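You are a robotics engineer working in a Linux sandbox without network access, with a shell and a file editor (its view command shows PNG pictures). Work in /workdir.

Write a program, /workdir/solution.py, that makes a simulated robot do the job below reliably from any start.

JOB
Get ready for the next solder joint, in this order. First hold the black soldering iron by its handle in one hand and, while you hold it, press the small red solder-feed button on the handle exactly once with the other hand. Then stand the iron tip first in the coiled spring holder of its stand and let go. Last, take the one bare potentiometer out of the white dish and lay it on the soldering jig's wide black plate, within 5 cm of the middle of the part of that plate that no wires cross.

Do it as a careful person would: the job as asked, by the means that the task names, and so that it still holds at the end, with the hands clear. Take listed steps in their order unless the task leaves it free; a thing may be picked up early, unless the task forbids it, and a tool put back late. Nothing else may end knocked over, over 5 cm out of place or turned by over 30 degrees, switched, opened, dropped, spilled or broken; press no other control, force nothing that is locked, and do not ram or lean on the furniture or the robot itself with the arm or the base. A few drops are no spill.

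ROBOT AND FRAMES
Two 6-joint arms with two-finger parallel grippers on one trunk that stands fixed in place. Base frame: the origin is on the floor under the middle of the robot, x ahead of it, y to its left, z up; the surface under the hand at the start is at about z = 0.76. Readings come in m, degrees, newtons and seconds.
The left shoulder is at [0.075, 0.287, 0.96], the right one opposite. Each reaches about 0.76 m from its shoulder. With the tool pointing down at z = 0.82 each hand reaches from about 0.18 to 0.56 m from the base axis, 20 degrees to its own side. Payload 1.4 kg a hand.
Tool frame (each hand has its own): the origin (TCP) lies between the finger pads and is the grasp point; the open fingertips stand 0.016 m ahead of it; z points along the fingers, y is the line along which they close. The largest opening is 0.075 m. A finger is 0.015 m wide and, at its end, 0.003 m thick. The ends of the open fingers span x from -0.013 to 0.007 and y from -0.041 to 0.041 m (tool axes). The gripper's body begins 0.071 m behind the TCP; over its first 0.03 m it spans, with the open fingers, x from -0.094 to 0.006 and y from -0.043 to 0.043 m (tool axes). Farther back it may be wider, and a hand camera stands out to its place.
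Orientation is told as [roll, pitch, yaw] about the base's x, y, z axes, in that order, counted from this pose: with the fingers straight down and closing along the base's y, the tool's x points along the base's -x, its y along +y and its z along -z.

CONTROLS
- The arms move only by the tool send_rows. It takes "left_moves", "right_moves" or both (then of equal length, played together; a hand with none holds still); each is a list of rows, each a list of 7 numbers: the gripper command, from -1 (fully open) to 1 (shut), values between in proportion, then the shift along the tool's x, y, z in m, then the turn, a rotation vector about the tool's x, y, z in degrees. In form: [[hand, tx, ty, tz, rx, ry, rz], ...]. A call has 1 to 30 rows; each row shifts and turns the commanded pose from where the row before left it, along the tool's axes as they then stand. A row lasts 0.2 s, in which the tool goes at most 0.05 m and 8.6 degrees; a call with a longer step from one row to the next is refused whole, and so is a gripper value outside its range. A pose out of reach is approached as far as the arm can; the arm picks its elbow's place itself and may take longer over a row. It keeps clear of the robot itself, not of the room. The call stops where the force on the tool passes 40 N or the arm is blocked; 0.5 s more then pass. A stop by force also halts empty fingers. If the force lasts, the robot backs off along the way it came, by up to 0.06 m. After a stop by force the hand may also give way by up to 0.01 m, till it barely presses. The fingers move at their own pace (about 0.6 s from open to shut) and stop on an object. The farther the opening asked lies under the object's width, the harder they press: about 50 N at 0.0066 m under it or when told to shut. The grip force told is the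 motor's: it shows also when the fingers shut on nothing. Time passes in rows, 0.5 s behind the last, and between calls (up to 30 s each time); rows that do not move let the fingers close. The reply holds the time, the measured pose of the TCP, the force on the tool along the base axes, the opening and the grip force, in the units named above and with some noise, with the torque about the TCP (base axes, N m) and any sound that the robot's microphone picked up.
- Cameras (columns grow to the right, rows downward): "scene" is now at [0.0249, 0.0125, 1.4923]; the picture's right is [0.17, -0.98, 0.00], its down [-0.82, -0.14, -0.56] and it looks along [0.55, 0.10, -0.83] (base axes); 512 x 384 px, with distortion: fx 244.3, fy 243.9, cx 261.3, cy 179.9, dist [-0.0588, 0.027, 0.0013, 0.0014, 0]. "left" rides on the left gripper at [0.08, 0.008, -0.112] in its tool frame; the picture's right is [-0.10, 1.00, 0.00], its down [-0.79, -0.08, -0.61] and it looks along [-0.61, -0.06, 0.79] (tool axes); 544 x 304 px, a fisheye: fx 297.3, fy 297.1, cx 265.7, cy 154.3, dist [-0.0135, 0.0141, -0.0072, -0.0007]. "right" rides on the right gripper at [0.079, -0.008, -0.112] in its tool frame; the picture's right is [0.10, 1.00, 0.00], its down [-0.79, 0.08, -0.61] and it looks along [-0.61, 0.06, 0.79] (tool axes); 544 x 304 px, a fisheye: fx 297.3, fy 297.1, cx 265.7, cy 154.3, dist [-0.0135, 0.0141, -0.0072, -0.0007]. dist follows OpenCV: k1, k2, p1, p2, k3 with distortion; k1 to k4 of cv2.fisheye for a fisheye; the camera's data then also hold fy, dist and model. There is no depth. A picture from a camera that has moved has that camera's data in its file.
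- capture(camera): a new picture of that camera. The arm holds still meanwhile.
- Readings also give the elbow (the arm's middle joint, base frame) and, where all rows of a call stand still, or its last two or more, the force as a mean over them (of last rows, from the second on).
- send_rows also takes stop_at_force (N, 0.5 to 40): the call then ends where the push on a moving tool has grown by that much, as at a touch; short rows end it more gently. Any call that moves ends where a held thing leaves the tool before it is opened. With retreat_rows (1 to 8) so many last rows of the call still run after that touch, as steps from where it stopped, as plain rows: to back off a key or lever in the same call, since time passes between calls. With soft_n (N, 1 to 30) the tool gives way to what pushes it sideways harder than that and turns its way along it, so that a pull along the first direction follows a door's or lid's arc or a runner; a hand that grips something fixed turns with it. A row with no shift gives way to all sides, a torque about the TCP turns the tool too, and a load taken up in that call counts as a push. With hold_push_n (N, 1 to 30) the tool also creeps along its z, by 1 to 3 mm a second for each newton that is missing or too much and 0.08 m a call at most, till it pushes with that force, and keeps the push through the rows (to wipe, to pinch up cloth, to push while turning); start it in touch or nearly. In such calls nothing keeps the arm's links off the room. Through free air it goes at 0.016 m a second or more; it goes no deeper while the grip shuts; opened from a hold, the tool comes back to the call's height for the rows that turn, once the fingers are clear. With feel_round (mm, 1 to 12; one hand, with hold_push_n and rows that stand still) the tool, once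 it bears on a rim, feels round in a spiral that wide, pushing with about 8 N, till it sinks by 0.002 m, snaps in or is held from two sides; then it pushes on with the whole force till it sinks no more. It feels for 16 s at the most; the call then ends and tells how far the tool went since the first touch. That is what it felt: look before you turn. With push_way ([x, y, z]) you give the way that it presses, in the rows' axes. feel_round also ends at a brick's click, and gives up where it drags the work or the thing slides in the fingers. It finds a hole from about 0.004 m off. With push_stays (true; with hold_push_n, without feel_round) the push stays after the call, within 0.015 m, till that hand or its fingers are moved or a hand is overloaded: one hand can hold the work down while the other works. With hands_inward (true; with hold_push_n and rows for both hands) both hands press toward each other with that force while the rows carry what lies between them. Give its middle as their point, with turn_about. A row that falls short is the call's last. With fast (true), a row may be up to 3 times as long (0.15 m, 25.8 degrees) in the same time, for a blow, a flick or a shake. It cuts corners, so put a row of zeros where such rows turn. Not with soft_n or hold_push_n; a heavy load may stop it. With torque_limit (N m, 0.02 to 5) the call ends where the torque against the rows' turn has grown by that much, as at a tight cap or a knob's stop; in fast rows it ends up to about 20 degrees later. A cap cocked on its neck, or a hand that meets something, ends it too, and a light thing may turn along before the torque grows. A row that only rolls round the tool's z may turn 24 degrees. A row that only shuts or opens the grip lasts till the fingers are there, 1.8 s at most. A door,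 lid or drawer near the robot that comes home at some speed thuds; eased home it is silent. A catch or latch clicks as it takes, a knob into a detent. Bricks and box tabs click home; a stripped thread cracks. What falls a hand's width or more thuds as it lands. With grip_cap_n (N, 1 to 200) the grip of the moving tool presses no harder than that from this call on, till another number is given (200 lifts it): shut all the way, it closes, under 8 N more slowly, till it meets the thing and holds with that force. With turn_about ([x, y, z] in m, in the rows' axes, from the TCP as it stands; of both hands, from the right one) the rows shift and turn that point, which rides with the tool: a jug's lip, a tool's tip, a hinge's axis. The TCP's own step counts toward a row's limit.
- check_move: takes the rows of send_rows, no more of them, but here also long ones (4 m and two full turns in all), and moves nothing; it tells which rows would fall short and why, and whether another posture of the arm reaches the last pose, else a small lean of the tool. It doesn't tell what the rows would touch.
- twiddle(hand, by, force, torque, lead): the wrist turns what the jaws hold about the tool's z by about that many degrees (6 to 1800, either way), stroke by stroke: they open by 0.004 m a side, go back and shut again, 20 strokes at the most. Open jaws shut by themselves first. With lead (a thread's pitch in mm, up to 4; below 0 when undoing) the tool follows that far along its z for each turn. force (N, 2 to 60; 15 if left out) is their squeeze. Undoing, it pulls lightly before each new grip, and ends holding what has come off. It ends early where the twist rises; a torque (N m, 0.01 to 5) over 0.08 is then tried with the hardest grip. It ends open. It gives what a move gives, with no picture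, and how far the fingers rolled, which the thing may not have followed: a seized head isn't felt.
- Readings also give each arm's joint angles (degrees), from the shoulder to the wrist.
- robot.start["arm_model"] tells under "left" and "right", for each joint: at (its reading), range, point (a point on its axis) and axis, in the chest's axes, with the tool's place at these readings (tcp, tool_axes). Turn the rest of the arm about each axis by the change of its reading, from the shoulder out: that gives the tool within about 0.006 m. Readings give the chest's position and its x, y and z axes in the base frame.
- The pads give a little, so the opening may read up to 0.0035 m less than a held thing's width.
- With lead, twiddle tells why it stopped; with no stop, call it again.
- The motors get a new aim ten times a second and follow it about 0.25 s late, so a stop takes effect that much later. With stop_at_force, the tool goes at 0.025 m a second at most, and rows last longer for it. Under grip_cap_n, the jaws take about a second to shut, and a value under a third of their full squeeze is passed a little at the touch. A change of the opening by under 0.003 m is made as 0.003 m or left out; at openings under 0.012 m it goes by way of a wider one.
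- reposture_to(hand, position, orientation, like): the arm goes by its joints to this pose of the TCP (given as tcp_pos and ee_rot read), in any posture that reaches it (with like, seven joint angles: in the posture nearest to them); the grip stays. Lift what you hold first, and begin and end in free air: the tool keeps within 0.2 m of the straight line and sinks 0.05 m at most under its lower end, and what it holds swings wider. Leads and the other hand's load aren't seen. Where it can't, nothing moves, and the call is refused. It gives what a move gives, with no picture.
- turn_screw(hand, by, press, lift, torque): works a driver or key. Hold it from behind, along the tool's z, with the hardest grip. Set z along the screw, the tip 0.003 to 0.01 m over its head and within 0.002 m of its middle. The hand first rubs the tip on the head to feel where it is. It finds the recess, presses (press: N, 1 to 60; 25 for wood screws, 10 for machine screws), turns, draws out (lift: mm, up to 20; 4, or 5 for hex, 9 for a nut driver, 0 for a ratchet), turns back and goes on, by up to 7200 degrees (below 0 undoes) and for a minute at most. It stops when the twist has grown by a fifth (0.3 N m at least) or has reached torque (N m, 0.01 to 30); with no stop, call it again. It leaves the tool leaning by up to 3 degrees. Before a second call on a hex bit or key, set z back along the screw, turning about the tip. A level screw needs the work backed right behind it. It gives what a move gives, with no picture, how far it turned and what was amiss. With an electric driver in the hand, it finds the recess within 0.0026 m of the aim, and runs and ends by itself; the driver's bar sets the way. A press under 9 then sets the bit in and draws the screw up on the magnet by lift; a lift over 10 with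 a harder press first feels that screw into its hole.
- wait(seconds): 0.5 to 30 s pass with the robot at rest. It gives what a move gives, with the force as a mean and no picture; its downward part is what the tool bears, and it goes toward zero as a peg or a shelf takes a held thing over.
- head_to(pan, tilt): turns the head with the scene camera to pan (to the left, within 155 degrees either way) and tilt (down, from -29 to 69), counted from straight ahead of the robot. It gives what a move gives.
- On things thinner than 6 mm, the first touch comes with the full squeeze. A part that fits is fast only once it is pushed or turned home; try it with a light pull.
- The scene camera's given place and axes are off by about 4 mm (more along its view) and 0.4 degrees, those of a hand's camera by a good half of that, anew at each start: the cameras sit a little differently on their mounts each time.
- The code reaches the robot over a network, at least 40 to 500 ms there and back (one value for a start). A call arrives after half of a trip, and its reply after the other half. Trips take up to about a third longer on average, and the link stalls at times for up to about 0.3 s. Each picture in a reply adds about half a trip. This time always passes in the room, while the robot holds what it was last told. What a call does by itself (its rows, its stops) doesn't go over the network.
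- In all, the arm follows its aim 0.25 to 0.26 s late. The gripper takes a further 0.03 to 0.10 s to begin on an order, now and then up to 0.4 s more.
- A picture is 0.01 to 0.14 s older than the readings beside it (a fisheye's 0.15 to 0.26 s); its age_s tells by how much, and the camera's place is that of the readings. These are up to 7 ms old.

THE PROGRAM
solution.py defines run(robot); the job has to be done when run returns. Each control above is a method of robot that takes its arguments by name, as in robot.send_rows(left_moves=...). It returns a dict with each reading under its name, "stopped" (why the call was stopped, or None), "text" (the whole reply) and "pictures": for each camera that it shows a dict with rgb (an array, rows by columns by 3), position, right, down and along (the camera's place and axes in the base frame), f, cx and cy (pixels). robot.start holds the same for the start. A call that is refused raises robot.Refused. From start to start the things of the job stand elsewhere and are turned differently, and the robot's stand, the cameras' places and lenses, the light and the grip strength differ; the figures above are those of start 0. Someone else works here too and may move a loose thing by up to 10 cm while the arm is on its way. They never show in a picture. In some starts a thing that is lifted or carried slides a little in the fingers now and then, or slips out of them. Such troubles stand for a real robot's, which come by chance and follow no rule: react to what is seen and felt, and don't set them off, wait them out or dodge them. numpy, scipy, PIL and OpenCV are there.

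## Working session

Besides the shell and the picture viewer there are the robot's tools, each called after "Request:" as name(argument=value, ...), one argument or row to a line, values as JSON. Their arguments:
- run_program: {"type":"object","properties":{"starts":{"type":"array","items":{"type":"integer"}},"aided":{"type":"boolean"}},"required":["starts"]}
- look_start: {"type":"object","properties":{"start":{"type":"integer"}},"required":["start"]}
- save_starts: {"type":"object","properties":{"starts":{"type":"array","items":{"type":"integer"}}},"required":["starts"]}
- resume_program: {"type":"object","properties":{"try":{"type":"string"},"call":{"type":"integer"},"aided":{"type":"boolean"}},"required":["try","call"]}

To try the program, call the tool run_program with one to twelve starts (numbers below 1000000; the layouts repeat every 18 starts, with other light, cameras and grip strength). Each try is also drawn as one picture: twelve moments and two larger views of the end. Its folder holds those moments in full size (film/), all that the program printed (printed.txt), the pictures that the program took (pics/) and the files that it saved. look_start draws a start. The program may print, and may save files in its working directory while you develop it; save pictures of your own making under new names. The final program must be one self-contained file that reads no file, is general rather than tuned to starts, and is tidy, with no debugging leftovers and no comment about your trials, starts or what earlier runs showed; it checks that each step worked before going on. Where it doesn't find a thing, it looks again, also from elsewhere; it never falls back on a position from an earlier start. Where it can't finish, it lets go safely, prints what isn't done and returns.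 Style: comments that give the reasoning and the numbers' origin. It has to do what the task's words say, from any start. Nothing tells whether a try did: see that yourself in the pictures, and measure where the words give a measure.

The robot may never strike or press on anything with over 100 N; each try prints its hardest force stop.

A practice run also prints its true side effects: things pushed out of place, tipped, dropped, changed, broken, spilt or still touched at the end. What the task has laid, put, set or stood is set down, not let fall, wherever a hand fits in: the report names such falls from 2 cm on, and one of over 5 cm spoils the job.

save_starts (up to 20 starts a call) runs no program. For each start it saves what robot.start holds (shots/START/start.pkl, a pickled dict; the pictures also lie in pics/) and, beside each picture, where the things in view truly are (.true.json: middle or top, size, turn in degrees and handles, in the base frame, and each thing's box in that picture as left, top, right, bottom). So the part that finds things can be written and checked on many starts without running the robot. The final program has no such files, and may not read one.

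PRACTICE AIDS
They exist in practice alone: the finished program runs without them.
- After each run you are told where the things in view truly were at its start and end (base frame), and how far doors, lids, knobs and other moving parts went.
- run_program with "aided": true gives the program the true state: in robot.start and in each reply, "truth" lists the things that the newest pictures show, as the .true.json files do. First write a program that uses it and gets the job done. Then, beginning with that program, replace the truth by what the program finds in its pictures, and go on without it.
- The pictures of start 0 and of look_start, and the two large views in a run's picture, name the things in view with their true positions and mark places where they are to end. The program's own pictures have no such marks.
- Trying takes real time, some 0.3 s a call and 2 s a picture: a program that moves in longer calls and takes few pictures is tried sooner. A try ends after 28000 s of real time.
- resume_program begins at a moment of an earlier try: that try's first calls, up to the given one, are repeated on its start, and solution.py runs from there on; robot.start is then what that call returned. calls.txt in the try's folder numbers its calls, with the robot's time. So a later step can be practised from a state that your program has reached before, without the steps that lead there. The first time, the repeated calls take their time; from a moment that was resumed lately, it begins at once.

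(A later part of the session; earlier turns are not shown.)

Request:
run_program(
  starts=[1,2,3,4,5,6,7,9,11,13,15,17],
  aided=true,
)

```text
start 1: the program ran to its end; ended at 30 s after 22 calls; force stops 0; side effects: none; picture: runs/008_start1/film.png
truly, at the start (base frame, m): soldering iron middle [0.269, -0.314, 0.771], turned 102.0 degrees; solder feed button middle [0.273, -0.312, 0.782], slid to -0.0 (shut 0.0, open 0.002); spring holder top [0.464, -0.216, 0.777], turned -90.0 degrees; jig-held potentiometer middle [0.42, 0.186, 0.773], turned -90.0 degrees; black jig plate top [0.28, -0.005, 0.779], turned -95.0 degrees; jig-held potentiometer middle [0.261, -0.054, 0.772], turned -95.0 degrees; jig-held potentiometer middle [0.276, -0.055, 0.772], turned -95.0 degrees; jig-held potentiometer middle [0.245, -0.052, 0.772], turned -95.0 degrees; jig-held potentiometer middle [0.292, -0.056, 0.772], turned -95.0 degrees; potentiometer shaft middle [0.26, -0.066, 0.77], turned to 150.0 degrees (shut 0.0, open 300.0); potentiometer shaft middle [0.275, -0.067, 0.77], turned to 150.0 degrees (shut 0.0, open 300.0); jig-held potentiometer middle [0.307, -0.058, 0.772], turned -95.0 degrees; potentiometer shaft middle [0.244, -0.064, 0.77], turned to 150.0 degrees (shut 0.0, open 300.0); potentiometer shaft middle [0.291, -0.069, 0.77], turned to 150.0 degrees (shut 0.0, open 300.0); soldering jig middle [0.319, -0.054, 0.77], turned -95.0 degrees; lead wire middle [0.355, -0.028, 0.78], turned to -0.7 degrees (shut 0.0, open 100.0)
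truly, at the end (base frame, m): soldering iron middle [0.269, -0.314, 0.771], turned 102.0 degrees; solder feed button middle [0.273, -0.312, 0.782], slid to -0.0 (shut 0.0, open 0.002); spring holder top [0.464, -0.216, 0.777], turned -90.0 degrees; black jig plate top [0.28, -0.005, 0.779], turned -95.0 degrees; short paper sheet middle [0.287, -0.258, 0.76], its own corners [[0.211, -0.176, 0.76], [0.197, -0.316, 0.76], [0.361, -0.334, 0.76], [0.379, -0.206, 0.76]], 100% lying open; packing tape roll middle [0.413, -0.324, 0.797], turned -90.0 degrees; potentiometer shaft middle [0.4, -0.077, 0.771], turned to 150.0 degrees (shut 0.0, open 300.0); wired potentiometer middle [0.401, -0.065, 0.772], turned -95.0 degrees; rubber band middle [0.443, -0.077, 0.762]; rubber band middle [0.449, -0.081, 0.761]; tip sponge middle [0.436, -0.167, 0.769]; lead wire middle [0.401, -0.031, 0.781], turned to -0.0 degrees (shut 0.0, open 100.0); potentiometer shaft middle [0.384, -0.076, 0.771], turned to 150.0 degrees (shut 0.0, open 300.0); pen cap middle [0.357, -0.252, 0.763], turned 94.0 degrees; wired potentiometer middle [0.385, -0.064, 0.772], turned -95.0 degrees; lead wire middle [0.385, -0.03, 0.78], turned to -0.7 degrees (shut 0.0, open 100.0)
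truly, parts that move: solder feed button slides from 0 (shut) to 2 (open) mm: -0 at the start, -0 to -0 on the way, -0 at the end; potentiometer shaft turns from 0 (shut) to 300 (open) degrees: 150 at the start, 150 to 150 on the way, 150 at the end; potentiometer shaft turns from 0 (shut) to 300 (open) degrees: 150 at the start, 150 to 150 on the way, 150 at the end; potentiometer shaft turns from 0 (shut) to 300 (open) degrees: 150 at the start, 150 to 150 on the way, 150 at the end; potentiometer shaft turns from 0 (shut) to 300 (open) degrees: 150 at the start, 150 to 150 on the way, 150 at the end; lead wire turns from 0 (shut) to 100 (open) degrees: -0.7 at the start, -0.7 to 0 on the way, -0 at the end; lead plug turns from 0 (shut) to 100 (open) degrees: -0 at the start, -0 to -0 on the way, -0 at the end; lead plug turns from 0 (shut) to 100 (open) degrees: -0 at the start, -0 to -0 on the way, -0 at the end
lean 0 [ 13.6963  25.3922  98.125   56.4866  90.0059 -76.3042]
lean 0 [ 23.6594  35.8199  97.8686  46.3172  90.0056 -66.3406]
view 35 -85 [ 42.1566  53.4914  39.7117  59.6086  67.047  -37.2204]

start 2: the program ran to its end; ended at 20 s after 22 calls; force stops 0; side effects: none; picture: runs/008_start2/film.png
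truly, at the start (base frame, m): soldering iron middle [0.312, -0.301, 0.771], turned 66.0 degrees; solder feed button middle [0.316, -0.302, 0.782], slid to -0.0 (shut 0.0, open 0.002); spring holder top [0.514, -0.216, 0.777], turned -90.0 degrees; jig-held potentiometer middle [0.47, 0.186, 0.773], turned -90.0 degrees; black jig plate top [0.33, -0.005, 0.779], turned -95.0 degrees; jig-held potentiometer middle [0.295, -0.052, 0.772], turned -95.0 degrees; jig-held potentiometer middle [0.311, -0.054, 0.772], turned -95.0 degrees; lead plug middle [0.327, 0.056, 0.763], turned to -0.1 degrees (shut 0.0, open 100.0); potentiometer shaft middle [0.294, -0.064, 0.77], turned to 150.0 degrees (shut 0.0, open 300.0); jig-held potentiometer middle [0.326, -0.055, 0.772], turned -95.0 degrees; potentiometer shaft middle [0.31, -0.066, 0.77], turned to 150.0 degrees (shut 0.0, open 300.0); jig-held potentiometer middle [0.342, -0.056, 0.772], turned -95.0 degrees; potentiometer shaft middle [0.325, -0.067, 0.77], turned to 150.0 degrees (shut 0.0, open 300.0); lead wire middle [0.322, 0.1, 0.762], turned to -0.2 degrees (shut 0.0, open 100.0); soldering jig middle [0.369, -0.054, 0.77], turned -95.0 degrees; lead wire middle [0.402, 0.029, 0.78], turned to -0.0 degrees (shut 0.0, open 100.0)
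truly, at the end (base frame, m): soldering iron middle [0.312, -0.301, 0.771], turned 66.0 degrees; solder feed button middle [0.316, -0.302, 0.782], slid to -0.0 (shut 0.0, open 0.002); spring holder top [0.514, -0.216, 0.777], turned -90.0 degrees; black jig plate top [0.33, -0.005, 0.779], turned -95.0 degrees; short paper sheet middle [0.337, -0.258, 0.76], its own corners [[0.261, -0.176, 0.76], [0.247, -0.316, 0.76], [0.411, -0.334, 0.76], [0.429, -0.206, 0.76]], 100% lying open; potentiometer shaft middle [0.45, -0.077, 0.771], turned to 150.0 degrees (shut 0.0, open 300.0); potentiometer shaft middle [0.434, -0.076, 0.771], turned to 150.0 degrees (shut 0.0, open 300.0); wired potentiometer middle [0.451, -0.065, 0.772], turned -95.0 degrees; wired potentiometer middle [0.435, -0.064, 0.772], turned -95.0 degrees; potentiometer shaft middle [0.419, -0.075, 0.771], turned to 150.0 degrees (shut 0.0, open 300.0); wired potentiometer middle [0.42, -0.062, 0.772], turned -95.0 degrees; lead wire middle [0.451, -0.031, 0.78], turned to -0.0 degrees (shut 0.0, open 100.0); potentiometer shaft middle [0.403, -0.073, 0.771], turned to 150.0 degrees (shut 0.0, open 300.0); tip sponge middle [0.486, -0.167, 0.769]; lead wire middle [0.435, -0.03, 0.78], turned to -0.7 degrees (shut 0.0, open 100.0); wired potentiometer middle [0.404, -0.061, 0.772], turned -95.0 degrees
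truly, parts that move: solder feed button slides from 0 (shut) to 2 (open) mm: -0 at the start, -0 to -0 on the way, -0 at the end; lead plug turns from 0 (shut) to 100 (open) degrees: -0.1 at the start, -0.1 to -0.1 on the way, -0.1 at the end; potentiometer shaft turns from 0 (shut) to 300 (open) degrees: 150 at the start, 150 to 150 on the way, 150 at the end; potentiometer shaft turns from 0 (shut) to 300 (open) degrees: 150 at the start, 150 to 150 on the way, 150 at the end; potentiometer shaft turns from 0 (shut) to 300 (open) degrees: 150 at the start, 150 to 150 on the way, 150 at the end; lead wire turns from 0 (shut) to 100 (open) degrees: -0.2 at the start, -0.2 to -0.2 on the way, -0.2 at the end; lead wire turns from 0 (shut) to 100 (open) degrees: -0 at the start, -0 to -0 on the way, -0 at the end; lead plug turns from 0 (shut) to 100 (open) degrees: -0 at the start, -0 to -0 on the way, -0 at the end
lean 0 [ 12.0813  35.837   81.8802  62.3016  90.0048 -77.9166]
lean 0 [ 21.045   45.1036  81.5539  53.3634  90.0045 -68.952 ]
view 35 -65 [ 44.1551  53.4738  40.6411  52.6889  78.2288 -17.3205]

start 3: the program ran to its end; ended at 21 s after 22 calls; force stops 0; side effects: none; picture: runs/008_start3/film.png
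truly, at the start (base frame, m): soldering iron middle [0.343, -0.269, 0.771], turned 112.0 degrees; solder feed button middle [0.347, -0.268, 0.782], slid to -0.0 (shut 0.0, open 0.002); spring holder top [0.564, -0.166, 0.777], turned -90.0 degrees; jig-held potentiometer middle [0.52, 0.236, 0.773], turned -90.0 degrees; black jig plate top [0.38, 0.045, 0.779], turned -95.0 degrees; lead plug middle [0.377, 0.106, 0.763], turned to -0.1 degrees (shut 0.0, open 100.0); jig-held potentiometer middle [0.345, -0.002, 0.772], turned -95.0 degrees; jig-held potentiometer middle [0.361, -0.004, 0.772], turned -95.0 degrees; wire lead middle [0.366, 0.205, 0.762], turned 95.0 degrees; jig-held potentiometer middle [0.376, -0.005, 0.772], turned -95.0 degrees; potentiometer shaft middle [0.344, -0.014, 0.77], turned to 150.0 degrees (shut 0.0, open 300.0); lead plug middle [0.457, 0.114, 0.777], turned to 0.0 degrees (shut 0.0, open 100.0); potentiometer shaft middle [0.36, -0.016, 0.77], turned to 150.0 degrees (shut 0.0, open 300.0); soldering jig middle [0.419, -0.004, 0.77], turned -95.0 degrees; jig-held potentiometer middle [0.392, -0.006, 0.772], turned -95.0 degrees; short paper sheet middle [0.387, -0.208, 0.76], its own corners [[0.311, -0.126, 0.76], [0.297, -0.266, 0.761], [0.461, -0.284, 0.76], [0.479, -0.156, 0.76]], 100% lying open
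truly, at the end (base frame, m): soldering iron middle [0.343, -0.269, 0.771], turned 112.0 degrees; solder feed button middle [0.347, -0.268, 0.782], slid to -0.0 (shut 0.0, open 0.002); spring holder top [0.564, -0.166, 0.777], turned -90.0 degrees; black jig plate top [0.38, 0.045, 0.779], turned -95.0 degrees; short paper sheet middle [0.387, -0.208, 0.76], its own corners [[0.311, -0.126, 0.76], [0.297, -0.266, 0.761], [0.461, -0.284, 0.76], [0.479, -0.156, 0.76]], 100% lying open; potentiometer shaft middle [0.5, -0.027, 0.771], turned to 150.0 degrees (shut 0.0, open 300.0); wired potentiometer middle [0.501, -0.015, 0.772], turned -95.0 degrees; potentiometer shaft middle [0.484, -0.026, 0.771], turned to 150.0 degrees (shut 0.0, open 300.0); wired potentiometer middle [0.485, -0.014, 0.772], turned -95.0 degrees; lead wire middle [0.501, 0.019, 0.78], turned to -0.0 degrees (shut 0.0, open 100.0); potentiometer shaft middle [0.469, -0.025, 0.771], turned to 150.0 degrees (shut 0.0, open 300.0); lead wire middle [0.485, 0.02, 0.78], turned to -0.7 degrees (shut 0.0, open 100.0); wired potentiometer middle [0.47, -0.012, 0.772], turned -95.0 degrees; rubber band middle [0.543, -0.027, 0.762]; lead wire middle [0.469, 0.021, 0.78], turned to -0.7 degrees (shut 0.0, open 100.0); potentiometer shaft middle [0.453, -0.023, 0.771], turned to 150.0 degrees (shut 0.0, open 300.0)
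truly, parts that move: solder feed button slides from 0 (shut) to 2 (open) mm: -0 at the start, -0 to -0 on the way, -0 at the end; lead plug turns from 0 (shut) to 100 (open) degrees: -0.1 at the start, -0.1 to -0.1 on the way, -0.1 at the end; potentiometer shaft turns from 0 (shut) to 300 (open) degrees: 150 at the start, 150 to 150 on the way, 150 at the end; lead plug turns from 0 (shut) to 100 (open) degrees: 0 at the start, 0 to 0 on the way, 0 at the end; potentiometer shaft turns from 0 (shut) to 300 (open) degrees: 150 at the start, 150 to 150 on the way, 150 at the end; lead plug turns from 0 (shut) to 100 (open) degrees: -0 at the start, -0 to -0 on the way, -0 at the end; lead plug turns from 0 (shut) to 100 (open) degrees: -0 at the start, -0 to -0 on the way, -0 at the end; lead wire turns from 0 (shut) to 100 (open) degrees: 0 at the start, 0 to 0 on the way, 0 at the end
lean 0 [  4.7599  46.3418  64.0037  69.6541  90.0036 -85.2437]
lean 0 [ 13.2492  52.8764  67.2318  59.8892  90.0038 -76.7552]
view 35 -65 [ 36.4985  57.9073  31.998   58.4795  74.118  -23.9808]

start 4: the program ran to its end; ended at 21 s after 22 calls; force stops 0; side effects: none; picture: runs/008_start4/film.png
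truly, at the start (base frame, m): soldering iron middle [0.421, -0.235, 0.771], turned 110.0 degrees; solder feed button middle [0.424, -0.233, 0.782], slid to -0.0 (shut 0.0, open 0.002); spring holder top [0.614, -0.166, 0.777], turned -90.0 degrees; jig-held potentiometer middle [0.57, 0.236, 0.773], turned -90.0 degrees; black jig plate top [0.43, 0.045, 0.779], turned -95.0 degrees; jig-held potentiometer middle [0.395, -0.002, 0.772], turned -95.0 degrees; short paper sheet middle [0.437, -0.208, 0.76], its own corners [[0.361, -0.126, 0.76], [0.347, -0.266, 0.76], [0.511, -0.284, 0.76], [0.529, -0.156, 0.76]], 100% lying open; potentiometer shaft middle [0.394, -0.014, 0.77], turned to 150.0 degrees (shut 0.0, open 300.0); jig-held potentiometer middle [0.411, -0.004, 0.772], turned -95.0 degrees; lead plug middle [0.427, 0.106, 0.763], turned to -0.1 degrees (shut 0.0, open 100.0); potentiometer shaft middle [0.41, -0.016, 0.77], turned to 150.0 degrees (shut 0.0, open 300.0); jig-held potentiometer middle [0.426, -0.005, 0.772], turned -95.0 degrees; potentiometer shaft middle [0.425, -0.017, 0.77], turned to 150.0 degrees (shut 0.0, open 300.0); jig-held potentiometer middle [0.442, -0.006, 0.772], turned -95.0 degrees; wire lead middle [0.416, 0.205, 0.762], turned 95.0 degrees; jig-held potentiometer middle [0.457, -0.008, 0.772], turned -95.0 degrees
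truly, at the end (base frame, m): soldering iron middle [0.421, -0.235, 0.771], turned 110.0 degrees; solder feed button middle [0.424, -0.233, 0.782], slid to -0.0 (shut 0.0, open 0.002); spring holder top [0.614, -0.166, 0.777], turned -90.0 degrees; black jig plate top [0.43, 0.045, 0.779], turned -95.0 degrees; short paper sheet middle [0.437, -0.208, 0.76], its own corners [[0.361, -0.126, 0.76], [0.347, -0.266, 0.76], [0.511, -0.284, 0.76], [0.529, -0.156, 0.76]], 100% lying open; pen cap middle [0.507, -0.202, 0.763], turned 95.0 degrees; packing tape roll middle [0.563, -0.274, 0.797], turned -90.0 degrees; circuit board middle [0.567, -0.264, 0.761], turned -97.0 degrees; lower paper sheet middle [0.478, -0.095, 0.76], its own corners [[0.376, 0.012, 0.76], [0.355, -0.178, 0.761], [0.58, -0.204, 0.76], [0.6, -0.011, 0.76]], 100% lying open; tip sponge middle [0.586, -0.117, 0.769]; iron stand middle [0.613, -0.145, 0.804], turned -132.0 degrees; potentiometer shaft middle [0.55, -0.028, 0.771], turned to 150.0 degrees (shut 0.0, open 300.0); potentiometer shaft middle [0.534, -0.026, 0.771], turned to 150.0 degrees (shut 0.0, open 300.0); wired potentiometer middle [0.551, -0.015, 0.772], turned -95.0 degrees; potentiometer shaft middle [0.519, -0.025, 0.771], turned to 150.0 degrees (shut 0.0, open 300.0); wired potentiometer middle [0.535, -0.014, 0.772], turned -95.0 degrees
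truly, parts that move: solder feed button slides from 0 (shut) to 2 (open) mm: -0 at the start, -0 to -0 on the way, -0 at the end; potentiometer shaft turns from 0 (shut) to 300 (open) degrees: 150 at the start, 150 to 150 on the way, 150 at the end; lead plug turns from 0 (shut) to 100 (open) degrees: -0.1 at the start, -0.1 to -0.1 on the way, -0.1 at the end; potentiometer shaft turns from 0 (shut) to 300 (open) degrees: 150 at the start, 150 to 150 on the way, 150 at the end; potentiometer shaft turns from 0 (shut) to 300 (open) degrees: 150 at the start, 150 to 150 on the way, 150 at the end; lead plug turns from 0 (shut) to 100 (open) degrees: -0 at the start, -0 to -0 on the way, -0 at the end; lead plug turns from 0 (shut) to 100 (open) degrees: -0 at the start, -0 to -0 on the way, -0 at the end; lead plug turns from 0 (shut) to 100 (open) degrees: -0 at the start, -0 to -0 on the way, -0 at the end
lean 5 [  4.4162  55.8191  47.0108  72.1755  90.441  -85.6075]
lean 0 [ 11.9667  70.6123  32.9835  76.3754  89.999  -78.0403]
view 55 -65 [ 31.0041  51.0863  44.2978  34.7877  62.7386 -21.1479]

start 5: the program crashed; ended at 13 s after 11 calls; force stops 0; side effects: none; picture: runs/008_start5/film.png
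truly, at the start (base frame, m): soldering iron middle [0.443, -0.255, 0.771], turned 105.0 degrees; solder feed button middle [0.447, -0.254, 0.782], slid to -0.0 (shut 0.0, open 0.002); spring holder top [0.664, -0.166, 0.777], turned -90.0 degrees; jig-held potentiometer middle [0.62, 0.236, 0.773], turned -90.0 degrees; black jig plate top [0.48, 0.045, 0.779], turned -95.0 degrees; jig-held potentiometer middle [0.445, -0.002, 0.772], turned -95.0 degrees; short paper sheet middle [0.487, -0.208, 0.76], its own corners [[0.411, -0.126, 0.76], [0.397, -0.266, 0.761], [0.561, -0.284, 0.76], [0.579, -0.156, 0.76]], 100% lying open; lead plug middle [0.477, 0.106, 0.763], turned to -0.2 degrees (shut 0.0, open 100.0); jig-held potentiometer middle [0.461, -0.004, 0.772], turned -95.0 degrees; jig-held potentiometer middle [0.476, -0.005, 0.772], turned -95.0 degrees; jig-held potentiometer middle [0.492, -0.006, 0.772], turned -95.0 degrees; jig-held potentiometer middle [0.508, -0.008, 0.772], turned -95.0 degrees; soldering jig middle [0.519, -0.004, 0.77], turned -95.0 degrees; lower paper sheet middle [0.528, -0.095, 0.76], its own corners [[0.426, 0.012, 0.76], [0.405, -0.178, 0.761], [0.63, -0.204, 0.76], [0.65, -0.011, 0.76]], 100% lying open; pen cap middle [0.557, -0.202, 0.763], turned 95.0 degrees; jig-held potentiometer middle [0.523, -0.009, 0.772], turned -95.0 degrees
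truly, at the end (base frame, m): soldering iron middle [0.443, -0.255, 0.771], turned 105.0 degrees; solder feed button middle [0.447, -0.254, 0.782], slid to -0.0 (shut 0.0, open 0.002); spring holder top [0.664, -0.166, 0.777], turned -90.0 degrees; jig-held potentiometer middle [0.62, 0.236, 0.773], turned -90.0 degrees; black jig plate top [0.48, 0.045, 0.779], turned -95.0 degrees; potentiometer shaft middle [0.62, 0.224, 0.769], turned to 150.0 degrees (shut 0.0, open 300.0); weighing dish middle [0.62, 0.259, 0.77], turned -90.0 degrees; red wire end middle [0.553, 0.216, 0.762], turned to -0.0 degrees (shut 0.0, open 40.0); red wire end middle [0.541, 0.224, 0.766], turned to -0.0 degrees (shut 0.0, open 40.0); yellow wire end middle [0.55, 0.215, 0.762], turned to 0.0 degrees (shut 0.0, open 40.0); wire lead middle [0.549, 0.221, 0.762], turned -65.0 degrees; wire lead middle [0.538, 0.228, 0.765], turned -71.0 degrees; red wire end middle [0.544, 0.219, 0.762], turned to 0.0 degrees (shut 0.0, open 40.0); yellow wire end middle [0.541, 0.219, 0.761], turned to 0.0 degrees (shut 0.0, open 40.0); wire lead middle [0.54, 0.225, 0.762], turned -73.0 degrees; lead wire middle [0.535, 0.253, 0.762], turned to 0.0 degrees (shut 0.0, open 100.0)
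truly, parts that move: solder feed button slides from 0 (shut) to 2 (open) mm: -0 at the start, -0 to -0 on the way, -0 at the end; lead plug turns from 0 (shut) to 100 (open) degrees: -0.2 at the start, -0.2 to -0.2 on the way, -0.2 at the end; lead plug turns from 0 (shut) to 100 (open) degrees: -0 at the start, -0 to -0 on the way, -0 at the end; lead plug turns from 0 (shut) to 100 (open) degrees: -0 at the start, -0 to -0 on the way, -0 at the end; lead plug turns from 0 (shut) to 100 (open) degrees: -0 at the start, -0 to -0 on the way, -0 at the end; lead wire turns from 0 (shut) to 100 (open) degrees: 0 at the start, 0 to 0 on the way, 0 at the end; lead plug turns from 0 (shut) to 100 (open) degrees: -0 at the start, -0 to -0 on the way, -0 at the end; lead wire turns from 0 (shut) to 100 (open) degrees: -0 at the start, -0 to -0 on the way, -0 at the end
lean 15 [  4.2611  59.4632  41.8471  63.7395  91.2558 -85.9092]
lean 15 [ 11.2802  64.4232  46.7688  53.8598  91.2265 -78.8854]
view 55 -65 None
  r = _umath_linalg.det(a, signature=signature)
Traceback (most recent call last):
  File "solution.py", line 24, in run
    travel(b,left=q); b.shot('left','coil'); b.shot('scene','coil')
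    ~~~~~~^^^^^^^^^^
  File "/workdir/mot.py", line 69, in travel
    n=max(n,int(np.ceil(max(max(np.linalg.norm(a[0]-c[0])/0.04,ang(a[1],c[1])/7.5) for a,c in zip(P,P[1:]))*10))); paths[h]=(q0,q1)
                        ~~~^^^^^^^^^^^^^^^^^^^^^^^^^^^^^^^^^^^^^^^^^^^^^^^^^^^^^^^^^^^^^^^^^^^^^^^^^^^^^^^^
  File "/workdir/mot.py", line 69, in <genexpr>
    n=max(n,int(np.ceil(max(max(np.linalg.norm(a[0]-c[0])/0.04,ang(a[1],c[1])/7.5) for a,c in zip(P,P[1:]))*10))); paths[h]=(q0,q1)
                                                               ~~~^^^^^^^^^^^
  File "/workdir/lib.py", line 9, in ang
    def ang(Ra,Rb): return np.degrees(Rot.from_matrix(Ra.T@Rb).magnitude())
                                      ~~~~~~~~~~~~~~~^^^^^^^^^
  File "scipy/spatial/transform/_rotation.pyx", line 1159, in scipy.spatial.transform._rotation.Rotation.from_matrix
numpy.linalg.LinAlgError: SVD did not converge

start 6: the program ran to its end; ended at 21 s after 22 calls; force stops 0; side effects: none; picture: runs/008_start6/film.png
truly, at the start (base frame, m): soldering iron middle [0.297, -0.317, 0.771], turned 70.0 degrees; solder feed button middle [0.3, -0.318, 0.782], slid to -0.0 (shut 0.0, open 0.002); spring holder top [0.514, -0.216, 0.777], turned -90.0 degrees; jig-held potentiometer middle [0.47, 0.186, 0.773], turned -90.0 degrees; black jig plate top [0.33, -0.005, 0.779], turned -95.0 degrees; jig-held potentiometer middle [0.295, -0.052, 0.772], turned -95.0 degrees; jig-held potentiometer middle [0.311, -0.054, 0.772], turned -95.0 degrees; short paper sheet middle [0.337, -0.258, 0.76], its own corners [[0.261, -0.176, 0.76], [0.247, -0.316, 0.761], [0.411, -0.334, 0.76], [0.429, -0.206, 0.76]], 100% lying open; potentiometer shaft middle [0.294, -0.064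, 0.77], turned to 150.0 degrees (shut 0.0, open 300.0); jig-held potentiometer middle [0.326, -0.055, 0.772], turned -95.0 degrees; lead plug middle [0.327, 0.056, 0.763], turned to -0.1 degrees (shut 0.0, open 100.0); potentiometer shaft middle [0.31, -0.066, 0.77], turned to 150.0 degrees (shut 0.0, open 300.0); jig-held potentiometer middle [0.342, -0.056, 0.772], turned -95.0 degrees; potentiometer shaft middle [0.325, -0.067, 0.77], turned to 150.0 degrees (shut 0.0, open 300.0); lead wire middle [0.324, 0.08, 0.762], turned to 0.0 degrees (shut 0.0, open 100.0); soldering jig middle [0.369, -0.054, 0.77], turned -95.0 degrees
truly, at the end (base frame, m): soldering iron middle [0.297, -0.317, 0.771], turned 70.0 degrees; solder feed button middle [0.3, -0.318, 0.782], slid to -0.0 (shut 0.0, open 0.002); spring holder top [0.514, -0.216, 0.777], turned -90.0 degrees; black jig plate top [0.33, -0.005, 0.779], turned -95.0 degrees; potentiometer shaft middle [0.45, -0.077, 0.771], turned to 150.0 degrees (shut 0.0, open 300.0); short paper sheet middle [0.337, -0.258, 0.76], its own corners [[0.261, -0.176, 0.76], [0.247, -0.316, 0.761], [0.411, -0.334, 0.76], [0.429, -0.206, 0.76]], 100% lying open; wired potentiometer middle [0.451, -0.065, 0.772], turned -95.0 degrees; potentiometer shaft middle [0.434, -0.076, 0.771], turned to 150.0 degrees (shut 0.0, open 300.0); wired potentiometer middle [0.435, -0.064, 0.772], turned -95.0 degrees; lead wire middle [0.451, -0.031, 0.78], turned to -0.0 degrees (shut 0.0, open 100.0); potentiometer shaft middle [0.419, -0.075, 0.771], turned to 150.0 degrees (shut 0.0, open 300.0); lead wire middle [0.435, -0.03, 0.78], turned to -0.7 degrees (shut 0.0, open 100.0); wired potentiometer middle [0.42, -0.062, 0.772], turned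 -95.0 degrees; rubber band middle [0.493, -0.077, 0.762]; potentiometer shaft middle [0.403, -0.073, 0.771], turned to 150.0 degrees (shut 0.0, open 300.0); lead wire middle [0.419, -0.029, 0.78], turned to -0.7 degrees (shut 0.0, open 100.0)
truly, parts that move: solder feed button slides from 0 (shut) to 2 (open) mm: -0 at the start, -0 to -0 on the way, -0 at the end; potentiometer shaft turns from 0 (shut) to 300 (open) degrees: 150 at the start, 150 to 150 on the way, 150 at the end; lead plug turns from 0 (shut) to 100 (open) degrees: -0.1 at the start, -0.1 to 0 on the way, -0 at the end; potentiometer shaft turns from 0 (shut) to 300 (open) degrees: 150 at the start, 150 to 150 on the way, 150 at the end; potentiometer shaft turns from 0 (shut) to 300 (open) degrees: 150 at the start, 150 to 150 on the way, 150 at the end; lead wire turns from 0 (shut) to 100 (open) degrees: 0 at the start, 0 to 0 on the way, 0 at the end; lead plug turns from 0 (shut) to 100 (open) degrees: -0 at the start, -0 to -0 on the way, -0 at the end; lead plug turns from 0 (shut) to 100 (open) degrees: -0 at the start, -0 to -0 on the way, -0 at the end
lean 0 [ 12.1021  35.8504  81.8369  62.3104  89.995  -77.8997]
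lean 0 [ 21.0615  45.1174  81.5094  53.3729  89.9951 -68.9395]
view 35 -65 [ 44.1636  53.5372  40.5081  52.7371  78.2222 -17.3153]

start 7: the program ran to its end; ended at 21 s after 22 calls; force stops 0; side effects: none; picture: runs/008_start7/film.png
truly, at the start (base frame, m): soldering iron middle [0.418, -0.19, 0.771], turned 102.0 degrees; solder feed button middle [0.422, -0.188, 0.782], slid to -0.0 (shut 0.0, open 0.002); spring holder top [0.614, -0.116, 0.777], turned -90.0 degrees; jig-held potentiometer middle [0.57, 0.286, 0.773], turned -90.0 degrees; black jig plate top [0.43, 0.095, 0.779], turned -95.0 degrees; short paper sheet middle [0.437, -0.158, 0.76], its own corners [[0.361, -0.076, 0.76], [0.347, -0.216, 0.76], [0.511, -0.234, 0.76], [0.529, -0.106, 0.76]], 100% lying open; potentiometer shaft middle [0.394, 0.036, 0.77], turned to 150.0 degrees (shut 0.0, open 300.0); jig-held potentiometer middle [0.395, 0.048, 0.772], turned -95.0 degrees; lead plug middle [0.427, 0.156, 0.763], turned to -0.1 degrees (shut 0.0, open 100.0); lower paper sheet middle [0.478, -0.045, 0.76], its own corners [[0.376, 0.062, 0.76], [0.355, -0.128, 0.761], [0.58, -0.154, 0.76], [0.6, 0.039, 0.76]], 100% lying open; jig-held potentiometer middle [0.411, 0.046, 0.772], turned -95.0 degrees; jig-held potentiometer middle [0.426, 0.045, 0.772], turned -95.0 degrees; pen cap middle [0.507, -0.152, 0.763], turned 94.0 degrees; jig-held potentiometer middle [0.442, 0.044, 0.772], turned -95.0 degrees; jig-held potentiometer middle [0.457, 0.042, 0.772], turned -95.0 degrees; soldering jig middle [0.469, 0.046, 0.77], turned -95.0 degrees
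truly, at the end (base frame, m): soldering iron middle [0.418, -0.19, 0.771], turned 102.0 degrees; solder feed button middle [0.422, -0.188, 0.782], slid to -0.0 (shut 0.0, open 0.002); spring holder top [0.614, -0.116, 0.777], turned -90.0 degrees; black jig plate top [0.43, 0.095, 0.779], turned -95.0 degrees; short paper sheet middle [0.437, -0.158, 0.76], its own corners [[0.361, -0.076, 0.76], [0.347, -0.216, 0.76], [0.511, -0.234, 0.76], [0.529, -0.106, 0.76]], 100% lying open; potentiometer shaft middle [0.534, 0.024, 0.771], turned to 150.0 degrees (shut 0.0, open 300.0); potentiometer shaft middle [0.519, 0.025, 0.771], turned to 150.0 degrees (shut 0.0, open 300.0); potentiometer shaft middle [0.55, 0.022, 0.771], turned to 150.0 degrees (shut 0.0, open 300.0); potentiometer shaft middle [0.503, 0.027, 0.771], turned to 150.0 degrees (shut 0.0, open 300.0); wired potentiometer middle [0.535, 0.036, 0.772], turned -95.0 degrees; wired potentiometer middle [0.52, 0.038, 0.772], turned -95.0 degrees; wired potentiometer middle [0.551, 0.035, 0.772], turned -95.0 degrees; wired potentiometer middle [0.504, 0.039, 0.772], turned -95.0 degrees; potentiometer shaft middle [0.487, 0.027, 0.77], turned to 150.0 degrees (shut 0.0, open 300.0); lead wire middle [0.535, 0.07, 0.78], turned to -0.7 degrees (shut 0.0, open 100.0); lead wire middle [0.519, 0.071, 0.78], turned to -0.7 degrees (shut 0.0, open 100.0)
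truly, parts that move: solder feed button slides from 0 (shut) to 2 (open) mm: -0 at the start, -0 to -0 on the way, -0 at the end; potentiometer shaft turns from 0 (shut) to 300 (open) degrees: 150 at the start, 150 to 150 on the way, 150 at the end; lead plug turns from 0 (shut) to 100 (open) degrees: -0.1 at the start, -0.1 to 0 on the way, 0 at the end; lead plug turns from 0 (shut) to 100 (open) degrees: -0 at the start, -0 to -0 on the way, -0 at the end; lead plug turns from 0 (shut) to 100 (open) degrees: 0 at the start, 0 to 0 on the way, 0 at the end; lead plug turns from 0 (shut) to 100 (open) degrees: -0 at the start, -0 to -0 on the way, -0 at the end; lead plug turns from 0 (shut) to 100 (open) degrees: -0 at the start, -0 to -0 on the way, -0 at the end; lead wire turns from 0 (shut) to 100 (open) degrees: 0 at the start, 0 to 0 on the way, 0 at the end
lean 5 [ -1.1917  55.3079  48.0757  71.6257  90.4436 -91.2058]
lean 0 [  6.4992  66.2891  41.5403  72.1626  90.0026 -83.4954]
view 45 -65 [ 27.717   53.3594  39.3358  48.7895  64.6428 -28.2877]

start 9: the program ran to its end; ended at 22 s after 22 calls; force stops 0; side effects: none; picture: runs/008_start9/film.png
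truly, at the start (base frame, m): soldering iron middle [0.377, -0.256, 0.771], turned 86.0 degrees; solder feed button middle [0.381, -0.256, 0.782], slid to -0.0 (shut 0.0, open 0.002); spring holder top [0.564, -0.166, 0.777], turned -90.0 degrees; jig-held potentiometer middle [0.52, 0.236, 0.773], turned -90.0 degrees; black jig plate top [0.38, 0.045, 0.779], turned -95.0 degrees; jig-held potentiometer middle [0.345, -0.002, 0.772], turned -95.0 degrees; jig-held potentiometer middle [0.361, -0.004, 0.772], turned -95.0 degrees; lead plug middle [0.377, 0.106, 0.763], turned to -0.2 degrees (shut 0.0, open 100.0); jig-held potentiometer middle [0.376, -0.005, 0.772], turned -95.0 degrees; jig-held potentiometer middle [0.392, -0.006, 0.772], turned -95.0 degrees; jig-held potentiometer middle [0.408, -0.008, 0.772], turned -95.0 degrees; soldering jig middle [0.419, -0.004, 0.77], turned -95.0 degrees; jig-held potentiometer middle [0.423, -0.009, 0.772], turned -95.0 degrees; lead wire middle [0.455, 0.022, 0.78], turned to -0.7 degrees (shut 0.0, open 100.0); lead plug middle [0.457, 0.113, 0.777], turned to 0.0 degrees (shut 0.0, open 100.0); jig-held potentiometer middle [0.439, -0.01, 0.772], turned -95.0 degrees
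truly, at the end (base frame, m): soldering iron middle [0.377, -0.256, 0.771], turned 86.0 degrees; solder feed button middle [0.381, -0.256, 0.782], slid to -0.0 (shut 0.0, open 0.002); spring holder top [0.564, -0.166, 0.777], turned -90.0 degrees; black jig plate top [0.38, 0.045, 0.779], turned -95.0 degrees; short paper sheet middle [0.387, -0.208, 0.76], its own corners [[0.311, -0.126, 0.76], [0.297, -0.266, 0.76], [0.461, -0.284, 0.76], [0.479, -0.156, 0.76]], 100% lying open; packing tape roll middle [0.513, -0.274, 0.797], turned -90.0 degrees; potentiometer shaft middle [0.5, -0.028, 0.771], turned to 150.0 degrees (shut 0.0, open 300.0); wired potentiometer middle [0.501, -0.015, 0.772], turned -95.0 degrees; potentiometer shaft middle [0.484, -0.026, 0.771], turned to 150.0 degrees (shut 0.0, open 300.0); wired potentiometer middle [0.485, -0.014, 0.772], turned -95.0 degrees; potentiometer shaft middle [0.469, -0.025, 0.771], turned to 150.0 degrees (shut 0.0, open 300.0); lead wire middle [0.501, 0.019, 0.78], turned to -0.1 degrees (shut 0.0, open 100.0); tip sponge middle [0.536, -0.117, 0.769]; wired potentiometer middle [0.47, -0.012, 0.772], turned -95.0 degrees; lead wire middle [0.485, 0.02, 0.78], turned to -0.7 degrees (shut 0.0, open 100.0); rubber band middle [0.543, -0.027, 0.762]
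truly, parts that move: solder feed button slides from 0 (shut) to 2 (open) mm: -0 at the start, -0 to -0 on the way, -0 at the end; lead plug turns from 0 (shut) to 100 (open) degrees: -0.2 at the start, -0.2 to -0.2 on the way, -0.2 at the end; lead wire turns from 0 (shut) to 100 (open) degrees: -0.7 at the start, -0.7 to 0 on the way, 0 at the end; lead plug turns from 0 (shut) to 100 (open) degrees: 0 at the start, 0 to 0 on the way, 0 at the end; lead plug turns from 0 (shut) to 100 (open) degrees: -0 at the start, -0 to -0 on the way, -0 at the end; lead plug turns from 0 (shut) to 100 (open) degrees: -0 at the start, -0 to -0 on the way, -0 at the end; lead wire turns from 0 (shut) to 100 (open) degrees: 0 at the start, 0 to 0 on the way, 0 at the end; lead plug turns from 0 (shut) to 100 (open) degrees: -0 at the start, -0 to -0 on the way, -0 at the end
lean 0 [  4.6945  46.3611  64.0266  69.6198  89.9984 -85.3002]
lean 0 [ 13.1856  52.8904  67.2666  59.8483  89.9982 -76.8099]
view 35 -65 [ 36.4479  57.7446  32.372   58.2864  74.0874 -24.019 ]

start 11: the program ran to its end; ended at 21 s after 22 calls; force stops 0; side effects: none; picture: runs/008_start11/film.png
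truly, at the start (base frame, m): soldering iron middle [0.29, -0.169, 0.771], turned 105.0 degrees; solder feed button middle [0.294, -0.168, 0.782], slid to -0.0 (shut 0.0, open 0.002); spring holder top [0.514, -0.066, 0.777], turned -90.0 degrees; jig-held potentiometer middle [0.47, 0.336, 0.773], turned -90.0 degrees; black jig plate top [0.33, 0.145, 0.779], turned -95.0 degrees; jig-held potentiometer middle [0.311, 0.096, 0.772], turned -95.0 degrees; jig-held potentiometer middle [0.326, 0.095, 0.772], turned -95.0 degrees; jig-held potentiometer middle [0.295, 0.098, 0.772], turned -95.0 degrees; jig-held potentiometer middle [0.342, 0.094, 0.772], turned -95.0 degrees; potentiometer shaft middle [0.31, 0.084, 0.77], turned to 150.0 degrees (shut 0.0, open 300.0); potentiometer shaft middle [0.325, 0.083, 0.77], turned to 150.0 degrees (shut 0.0, open 300.0); potentiometer shaft middle [0.294, 0.086, 0.77], turned to 150.0 degrees (shut 0.0, open 300.0); jig-held potentiometer middle [0.357, 0.092, 0.772], turned -95.0 degrees; potentiometer shaft middle [0.341, 0.081, 0.77], turned to 150.0 degrees (shut 0.0, open 300.0); potentiometer shaft middle [0.356, 0.08, 0.77], turned to 150.0 degrees (shut 0.0, open 300.0); jig-held potentiometer middle [0.373, 0.091, 0.772], turned -95.0 degrees
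truly, at the end (base frame, m): soldering iron middle [0.29, -0.169, 0.771], turned 105.0 degrees; solder feed button middle [0.294, -0.168, 0.782], slid to -0.0 (shut 0.0, open 0.002); spring holder top [0.514, -0.066, 0.777], turned -90.0 degrees; black jig plate top [0.33, 0.145, 0.779], turned -95.0 degrees; short paper sheet middle [0.337, -0.108, 0.76], its own corners [[0.261, -0.026, 0.76], [0.247, -0.166, 0.761], [0.411, -0.184, 0.76], [0.429, -0.056, 0.76]], 100% lying open; potentiometer shaft middle [0.45, 0.073, 0.771], turned to 150.0 degrees (shut 0.0, open 300.0); wired potentiometer middle [0.451, 0.085, 0.772], turned -95.0 degrees; rubber band middle [0.493, 0.073, 0.762]; rubber band middle [0.499, 0.069, 0.761]; lead wire middle [0.451, 0.119, 0.78], turned to -0.0 degrees (shut 0.0, open 100.0); potentiometer shaft middle [0.434, 0.074, 0.771], turned to 150.0 degrees (shut 0.0, open 300.0); wired potentiometer middle [0.435, 0.086, 0.772], turned -95.0 degrees; lead wire middle [0.435, 0.12, 0.78], turned to -0.7 degrees (shut 0.0, open 100.0); tip sponge middle [0.486, -0.017, 0.769]; potentiometer shaft middle [0.563, 0.122, 0.778], turned to 150.0 degrees (shut 0.0, open 300.0); potentiometer shaft middle [0.419, 0.075, 0.771], turned to 150.0 degrees (shut 0.0, open 300.0)
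truly, parts that move: solder feed button slides from 0 (shut) to 2 (open) mm: -0 at the start, -0 to -0 on the way, -0 at the end; potentiometer shaft turns from 0 (shut) to 300 (open) degrees: 150 at the start, 150 to 150 on the way, 150 at the end; potentiometer shaft turns from 0 (shut) to 300 (open) degrees: 150 at the start, 150 to 150 on the way, 150 at the end; potentiometer shaft turns from 0 (shut) to 300 (open) degrees: 150 at the start, 150 to 150 on the way, 150 at the end; potentiometer shaft turns from 0 (shut) to 300 (open) degrees: 150 at the start, 150 to 150 on the way, 150 at the end; potentiometer shaft turns from 0 (shut) to 300 (open) degrees: 150 at the start, 150 to 150 on the way, 150 at the end; lead plug turns from 0 (shut) to 100 (open) degrees: 0 at the start, 0 to 0 on the way, 0 at the end; lead plug turns from 0 (shut) to 100 (open) degrees: -0 at the start, -0 to -0 on the way, -0 at the end
lean 0 [ -8.5877  34.8374  83.5307  61.6494  89.9979 -98.5923]
lean 0 [  1.1252  39.1474  92.1614  48.7075  89.9974 -88.8798]
view 35 -85 [ 24.3768  42.1943  58.908   59.9451  60.007  -55.5054]

start 13: the program ran to its end; ended at 20 s after 22 calls; force stops 0; side effects: none; picture: runs/008_start13/film.png
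truly, at the start (base frame, m): soldering iron middle [0.228, -0.249, 0.771], turned 96.0 degrees; solder feed button middle [0.232, -0.248, 0.782], slid to -0.0 (shut 0.0, open 0.002); spring holder top [0.464, -0.166, 0.777], turned -90.0 degrees; jig-held potentiometer middle [0.42, 0.236, 0.773], turned -90.0 degrees; black jig plate top [0.28, 0.045, 0.779], turned -95.0 degrees; jig-held potentiometer middle [0.245, -0.002, 0.772], turned -95.0 degrees; jig-held potentiometer middle [0.261, -0.004, 0.772], turned -95.0 degrees; jig-held potentiometer middle [0.276, -0.005, 0.772], turned -95.0 degrees; jig-held potentiometer middle [0.292, -0.006, 0.772], turned -95.0 degrees; potentiometer shaft middle [0.244, -0.014, 0.77], turned to 150.0 degrees (shut 0.0, open 300.0); potentiometer shaft middle [0.26, -0.016, 0.77], turned to 150.0 degrees (shut 0.0, open 300.0); lead wire middle [0.352, 0.079, 0.78], turned to -0.0 degrees (shut 0.0, open 100.0); lead plug middle [0.277, 0.106, 0.763], turned to -0.2 degrees (shut 0.0, open 100.0); soldering jig middle [0.319, -0.004, 0.77], turned -95.0 degrees; potentiometer shaft middle [0.275, -0.017, 0.77], turned to 150.0 degrees (shut 0.0, open 300.0); jig-held potentiometer middle [0.308, -0.008, 0.772], turned -95.0 degrees
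truly, at the end (base frame, m): soldering iron middle [0.228, -0.249, 0.771], turned 96.0 degrees; solder feed button middle [0.232, -0.248, 0.782], slid to -0.0 (shut 0.0, open 0.002); spring holder top [0.464, -0.166, 0.777], turned -90.0 degrees; black jig plate top [0.28, 0.045, 0.779], turned -95.0 degrees; short paper sheet middle [0.287, -0.208, 0.76], its own corners [[0.211, -0.126, 0.76], [0.197, -0.266, 0.761], [0.361, -0.284, 0.76], [0.379, -0.156, 0.76]], 100% lying open; potentiometer shaft middle [0.4, -0.028, 0.771], turned to 150.0 degrees (shut 0.0, open 300.0); wired potentiometer middle [0.401, -0.015, 0.772], turned -95.0 degrees; tip sponge middle [0.436, -0.117, 0.769]; potentiometer shaft middle [0.384, -0.026, 0.771], turned to 150.0 degrees (shut 0.0, open 300.0); rubber band middle [0.443, -0.027, 0.762]; lead wire middle [0.401, 0.019, 0.78], turned to -0.1 degrees (shut 0.0, open 100.0); rubber band middle [0.449, -0.031, 0.761]; wired potentiometer middle [0.385, -0.014, 0.772], turned -95.0 degrees; lead wire middle [0.385, 0.02, 0.78], turned to -0.8 degrees (shut 0.0, open 100.0); potentiometer shaft middle [0.369, -0.025, 0.771], turned to 150.0 degrees (shut 0.0, open 300.0); wired potentiometer middle [0.37, -0.013, 0.772], turned -95.0 degrees
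truly, parts that move: solder feed button slides from 0 (shut) to 2 (open) mm: -0 at the start, -0 to -0 on the way, -0 at the end; potentiometer shaft turns from 0 (shut) to 300 (open) degrees: 150 at the start, 150 to 150 on the way, 150 at the end; potentiometer shaft turns from 0 (shut) to 300 (open) degrees: 150 at the start, 150 to 150 on the way, 150 at the end; lead wire turns from 0 (shut) to 100 (open) degrees: -0 at the start, -0.1 to -0 on the way, -0.1 at the end; lead plug turns from 0 (shut) to 100 (open) degrees: -0.2 at the start, -0.2 to 0 on the way, 0 at the end; potentiometer shaft turns from 0 (shut) to 300 (open) degrees: 150 at the start, 150 to 150 on the way, 150 at the end; lead wire turns from 0 (shut) to 100 (open) degrees: 0 at the start, 0 to 0 on the way, 0 at the end; lead wire turns from 0 (shut) to 100 (open) degrees: -0 at the start, -0 to -0 on the way, -0 at the end
lean 0 [  6.0034  23.6326 100.6451  55.7229  90.0008 -83.9896]
lean 0 [ 16.676   32.5874 103.2568  44.1532  90.0008 -73.318 ]
view 35 -85 [ 37.7581  42.4708  59.0689  53.0269  65.0971 -41.5292]

start 15: the program ran to its end; ended at 31 s after 22 calls; force stops 0; side effects: none; picture: runs/008_start15/film.png
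truly, at the start (base frame, m): soldering iron middle [0.369, -0.223, 0.771], turned 99.0 degrees; solder feed button middle [0.373, -0.222, 0.782], slid to -0.0 (shut 0.0, open 0.002); spring holder top [0.564, -0.116, 0.777], turned -90.0 degrees; jig-held potentiometer middle [0.52, 0.286, 0.773], turned -90.0 degrees; black jig plate top [0.38, 0.095, 0.779], turned -95.0 degrees; short paper sheet middle [0.387, -0.158, 0.76], its own corners [[0.311, -0.076, 0.76], [0.297, -0.216, 0.76], [0.461, -0.234, 0.76], [0.479, -0.106, 0.76]], 100% lying open; jig-held potentiometer middle [0.345, 0.048, 0.772], turned -95.0 degrees; potentiometer shaft middle [0.344, 0.036, 0.77], turned to 150.0 degrees (shut 0.0, open 300.0); jig-held potentiometer middle [0.361, 0.046, 0.772], turned -95.0 degrees; potentiometer shaft middle [0.36, 0.034, 0.77], turned to 150.0 degrees (shut 0.0, open 300.0); jig-held potentiometer middle [0.376, 0.045, 0.772], turned -95.0 degrees; potentiometer shaft middle [0.375, 0.033, 0.77], turned to 150.0 degrees (shut 0.0, open 300.0); pen cap middle [0.457, -0.152, 0.763], turned 94.0 degrees; jig-held potentiometer middle [0.392, 0.044, 0.772], turned -95.0 degrees; potentiometer shaft middle [0.391, 0.031, 0.77], turned to 150.0 degrees (shut 0.0, open 300.0); packing tape roll middle [0.513, -0.224, 0.797], turned -90.0 degrees
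truly, at the end (base frame, m): soldering iron middle [0.369, -0.223, 0.771], turned 99.0 degrees; solder feed button middle [0.373, -0.222, 0.782], slid to -0.0 (shut 0.0, open 0.002); spring holder top [0.564, -0.116, 0.777], turned -90.0 degrees; black jig plate top [0.38, 0.095, 0.779], turned -95.0 degrees; short paper sheet middle [0.387, -0.158, 0.76], its own corners [[0.311, -0.076, 0.76], [0.297, -0.216, 0.76], [0.461, -0.234, 0.76], [0.479, -0.106, 0.76]], 100% lying open; packing tape roll middle [0.513, -0.224, 0.797], turned -90.0 degrees; pen cap middle [0.457, -0.152, 0.763], turned 94.0 degrees; potentiometer shaft middle [0.5, 0.022, 0.771], turned to 150.0 degrees (shut 0.0, open 300.0); wired potentiometer middle [0.501, 0.035, 0.772], turned -95.0 degrees; potentiometer shaft middle [0.484, 0.024, 0.771], turned to 150.0 degrees (shut 0.0, open 300.0); circuit board middle [0.517, -0.214, 0.761], turned -97.0 degrees; wired potentiometer middle [0.485, 0.036, 0.772], turned -95.0 degrees; lead wire middle [0.501, 0.069, 0.78], turned to -0.0 degrees (shut 0.0, open 100.0); potentiometer shaft middle [0.469, 0.025, 0.771], turned to 150.0 degrees (shut 0.0, open 300.0); tip sponge middle [0.536, -0.067, 0.769]; lead wire middle [0.485, 0.07, 0.78], turned to -0.7 degrees (shut 0.0, open 100.0)
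truly, parts that move: solder feed button slides from 0 (shut) to 2 (open) mm: -0 at the start, -0 to -0 on the way, -0 at the end; potentiometer shaft turns from 0 (shut) to 300 (open) degrees: 150 at the start, 150 to 150 on the way, 150 at the end; potentiometer shaft turns from 0 (shut) to 300 (open) degrees: 150 at the start, 150 to 150 on the way, 150 at the end; potentiometer shaft turns from 0 (shut) to 300 (open) degrees: 150 at the start, 150 to 150 on the way, 150 at the end; potentiometer shaft turns from 0 (shut) to 300 (open) degrees: 150 at the start, 150 to 150 on the way, 150 at the end; lead plug turns from 0 (shut) to 100 (open) degrees: -0 at the start, -0 to -0 on the way, -0 at the end; lead plug turns from 0 (shut) to 100 (open) degrees: -0 at the start, -0 to -0 on the way, -0 at the end; lead wire turns from 0 (shut) to 100 (open) degrees: -0 at the start, -0 to -0 on the way, -0 at the end
lean 0 [ -1.4932  45.8345  64.8932  69.2606  90.0044 -91.4977]
lean 0 [  7.1935  50.5484  71.562   57.8802  90.0046 -82.8104]
view 35 -75 [ 29.1638  55.7909  35.2155  62.9632  65.7109 -40.1435]

start 17: the program ran to its end; ended at 21 s after 21 calls; force stops 0; side effects: none; picture: runs/008_start17/film.png
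truly, at the start (base frame, m): soldering iron middle [0.306, -0.283, 0.771], turned 62.0 degrees; solder feed button middle [0.31, -0.284, 0.782], slid to -0.0 (shut 0.0, open 0.002); spring holder top [0.514, -0.216, 0.777], turned -90.0 degrees; jig-held potentiometer middle [0.47, 0.186, 0.773], turned -90.0 degrees; black jig plate top [0.33, -0.005, 0.779], turned -95.0 degrees; jig-held potentiometer middle [0.295, -0.052, 0.772], turned -95.0 degrees; jig-held potentiometer middle [0.311, -0.054, 0.772], turned -95.0 degrees; short paper sheet middle [0.337, -0.258, 0.76], its own corners [[0.261, -0.176, 0.76], [0.247, -0.316, 0.761], [0.411, -0.334, 0.76], [0.429, -0.206, 0.76]], 100% lying open; potentiometer shaft middle [0.294, -0.064, 0.77], turned to 150.0 degrees (shut 0.0, open 300.0); jig-held potentiometer middle [0.326, -0.055, 0.772], turned -95.0 degrees; lead plug middle [0.327, 0.056, 0.763], turned to -0.1 degrees (shut 0.0, open 100.0); potentiometer shaft middle [0.31, -0.066, 0.77], turned to 150.0 degrees (shut 0.0, open 300.0); jig-held potentiometer middle [0.342, -0.056, 0.772], turned -95.0 degrees; potentiometer shaft middle [0.325, -0.067, 0.77], turned to 150.0 degrees (shut 0.0, open 300.0); lead wire middle [0.324, 0.08, 0.762], turned to 0.0 degrees (shut 0.0, open 100.0); packing tape roll middle [0.463, -0.324, 0.797], turned -90.0 degrees
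truly, at the end (base frame, m): soldering iron middle [0.306, -0.283, 0.771], turned 62.0 degrees; solder feed button middle [0.31, -0.284, 0.782], slid to -0.0 (shut 0.0, open 0.002); spring holder top [0.514, -0.216, 0.777], turned -90.0 degrees; black jig plate top [0.33, -0.005, 0.779], turned -95.0 degrees; short paper sheet middle [0.337, -0.258, 0.76], its own corners [[0.261, -0.176, 0.76], [0.247, -0.316, 0.761], [0.411, -0.334, 0.76], [0.429, -0.206, 0.76]], 100% lying open; potentiometer shaft middle [0.45, -0.077, 0.771], turned to 150.0 degrees (shut 0.0, open 300.0); potentiometer shaft middle [0.434, -0.076, 0.771], turned to 150.0 degrees (shut 0.0, open 300.0); wired potentiometer middle [0.451, -0.065, 0.772], turned -95.0 degrees; wired potentiometer middle [0.435, -0.064, 0.772], turned -95.0 degrees; potentiometer shaft middle [0.419, -0.075, 0.771], turned to 150.0 degrees (shut 0.0, open 300.0); lead wire middle [0.451, -0.031, 0.78], turned to -0.0 degrees (shut 0.0, open 100.0); tip sponge middle [0.486, -0.167, 0.769]; wired potentiometer middle [0.42, -0.062, 0.772], turned -95.0 degrees; lead wire middle [0.435, -0.03, 0.78], turned to -0.7 degrees (shut 0.0, open 100.0); potentiometer shaft middle [0.403, -0.073, 0.771], turned to 150.0 degrees (shut 0.0, open 300.0); pen cap middle [0.407, -0.252, 0.763], turned 94.0 degrees
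truly, parts that move: solder feed button slides from 0 (shut) to 2 (open) mm: -0 at the start, -0 to -0 on the way, -0 at the end; potentiometer shaft turns from 0 (shut) to 300 (open) degrees: 150 at the start, 150 to 150 on the way, 150 at the end; lead plug turns from 0 (shut) to 100 (open) degrees: -0.1 at the start, -0.1 to 0 on the way, 0 at the end; potentiometer shaft turns from 0 (shut) to 300 (open) degrees: 150 at the start, 150 to 150 on the way, 150 at the end; potentiometer shaft turns from 0 (shut) to 300 (open) degrees: 150 at the start, 150 to 150 on the way, 150 at the end; lead wire turns from 0 (shut) to 100 (open) degrees: 0 at the start, 0 to 0 on the way, -0 at the end; lead plug turns from 0 (shut) to 100 (open) degrees: -0 at the start, -0 to -0 on the way, -0 at the end; lead plug turns from 0 (shut) to 100 (open) degrees: -0 at the start, -0 to -0 on the way, -0 at the end
lean 0 [ 12.109   35.785   81.9432  62.2667  90.0047 -77.8964]
lean 0 [ 21.0742  45.0614  81.609   53.3267  90.0048 -68.9304]
view 35 -65 [ 44.1857  53.4427  40.6893  52.6452  78.2438 -17.2996]
```

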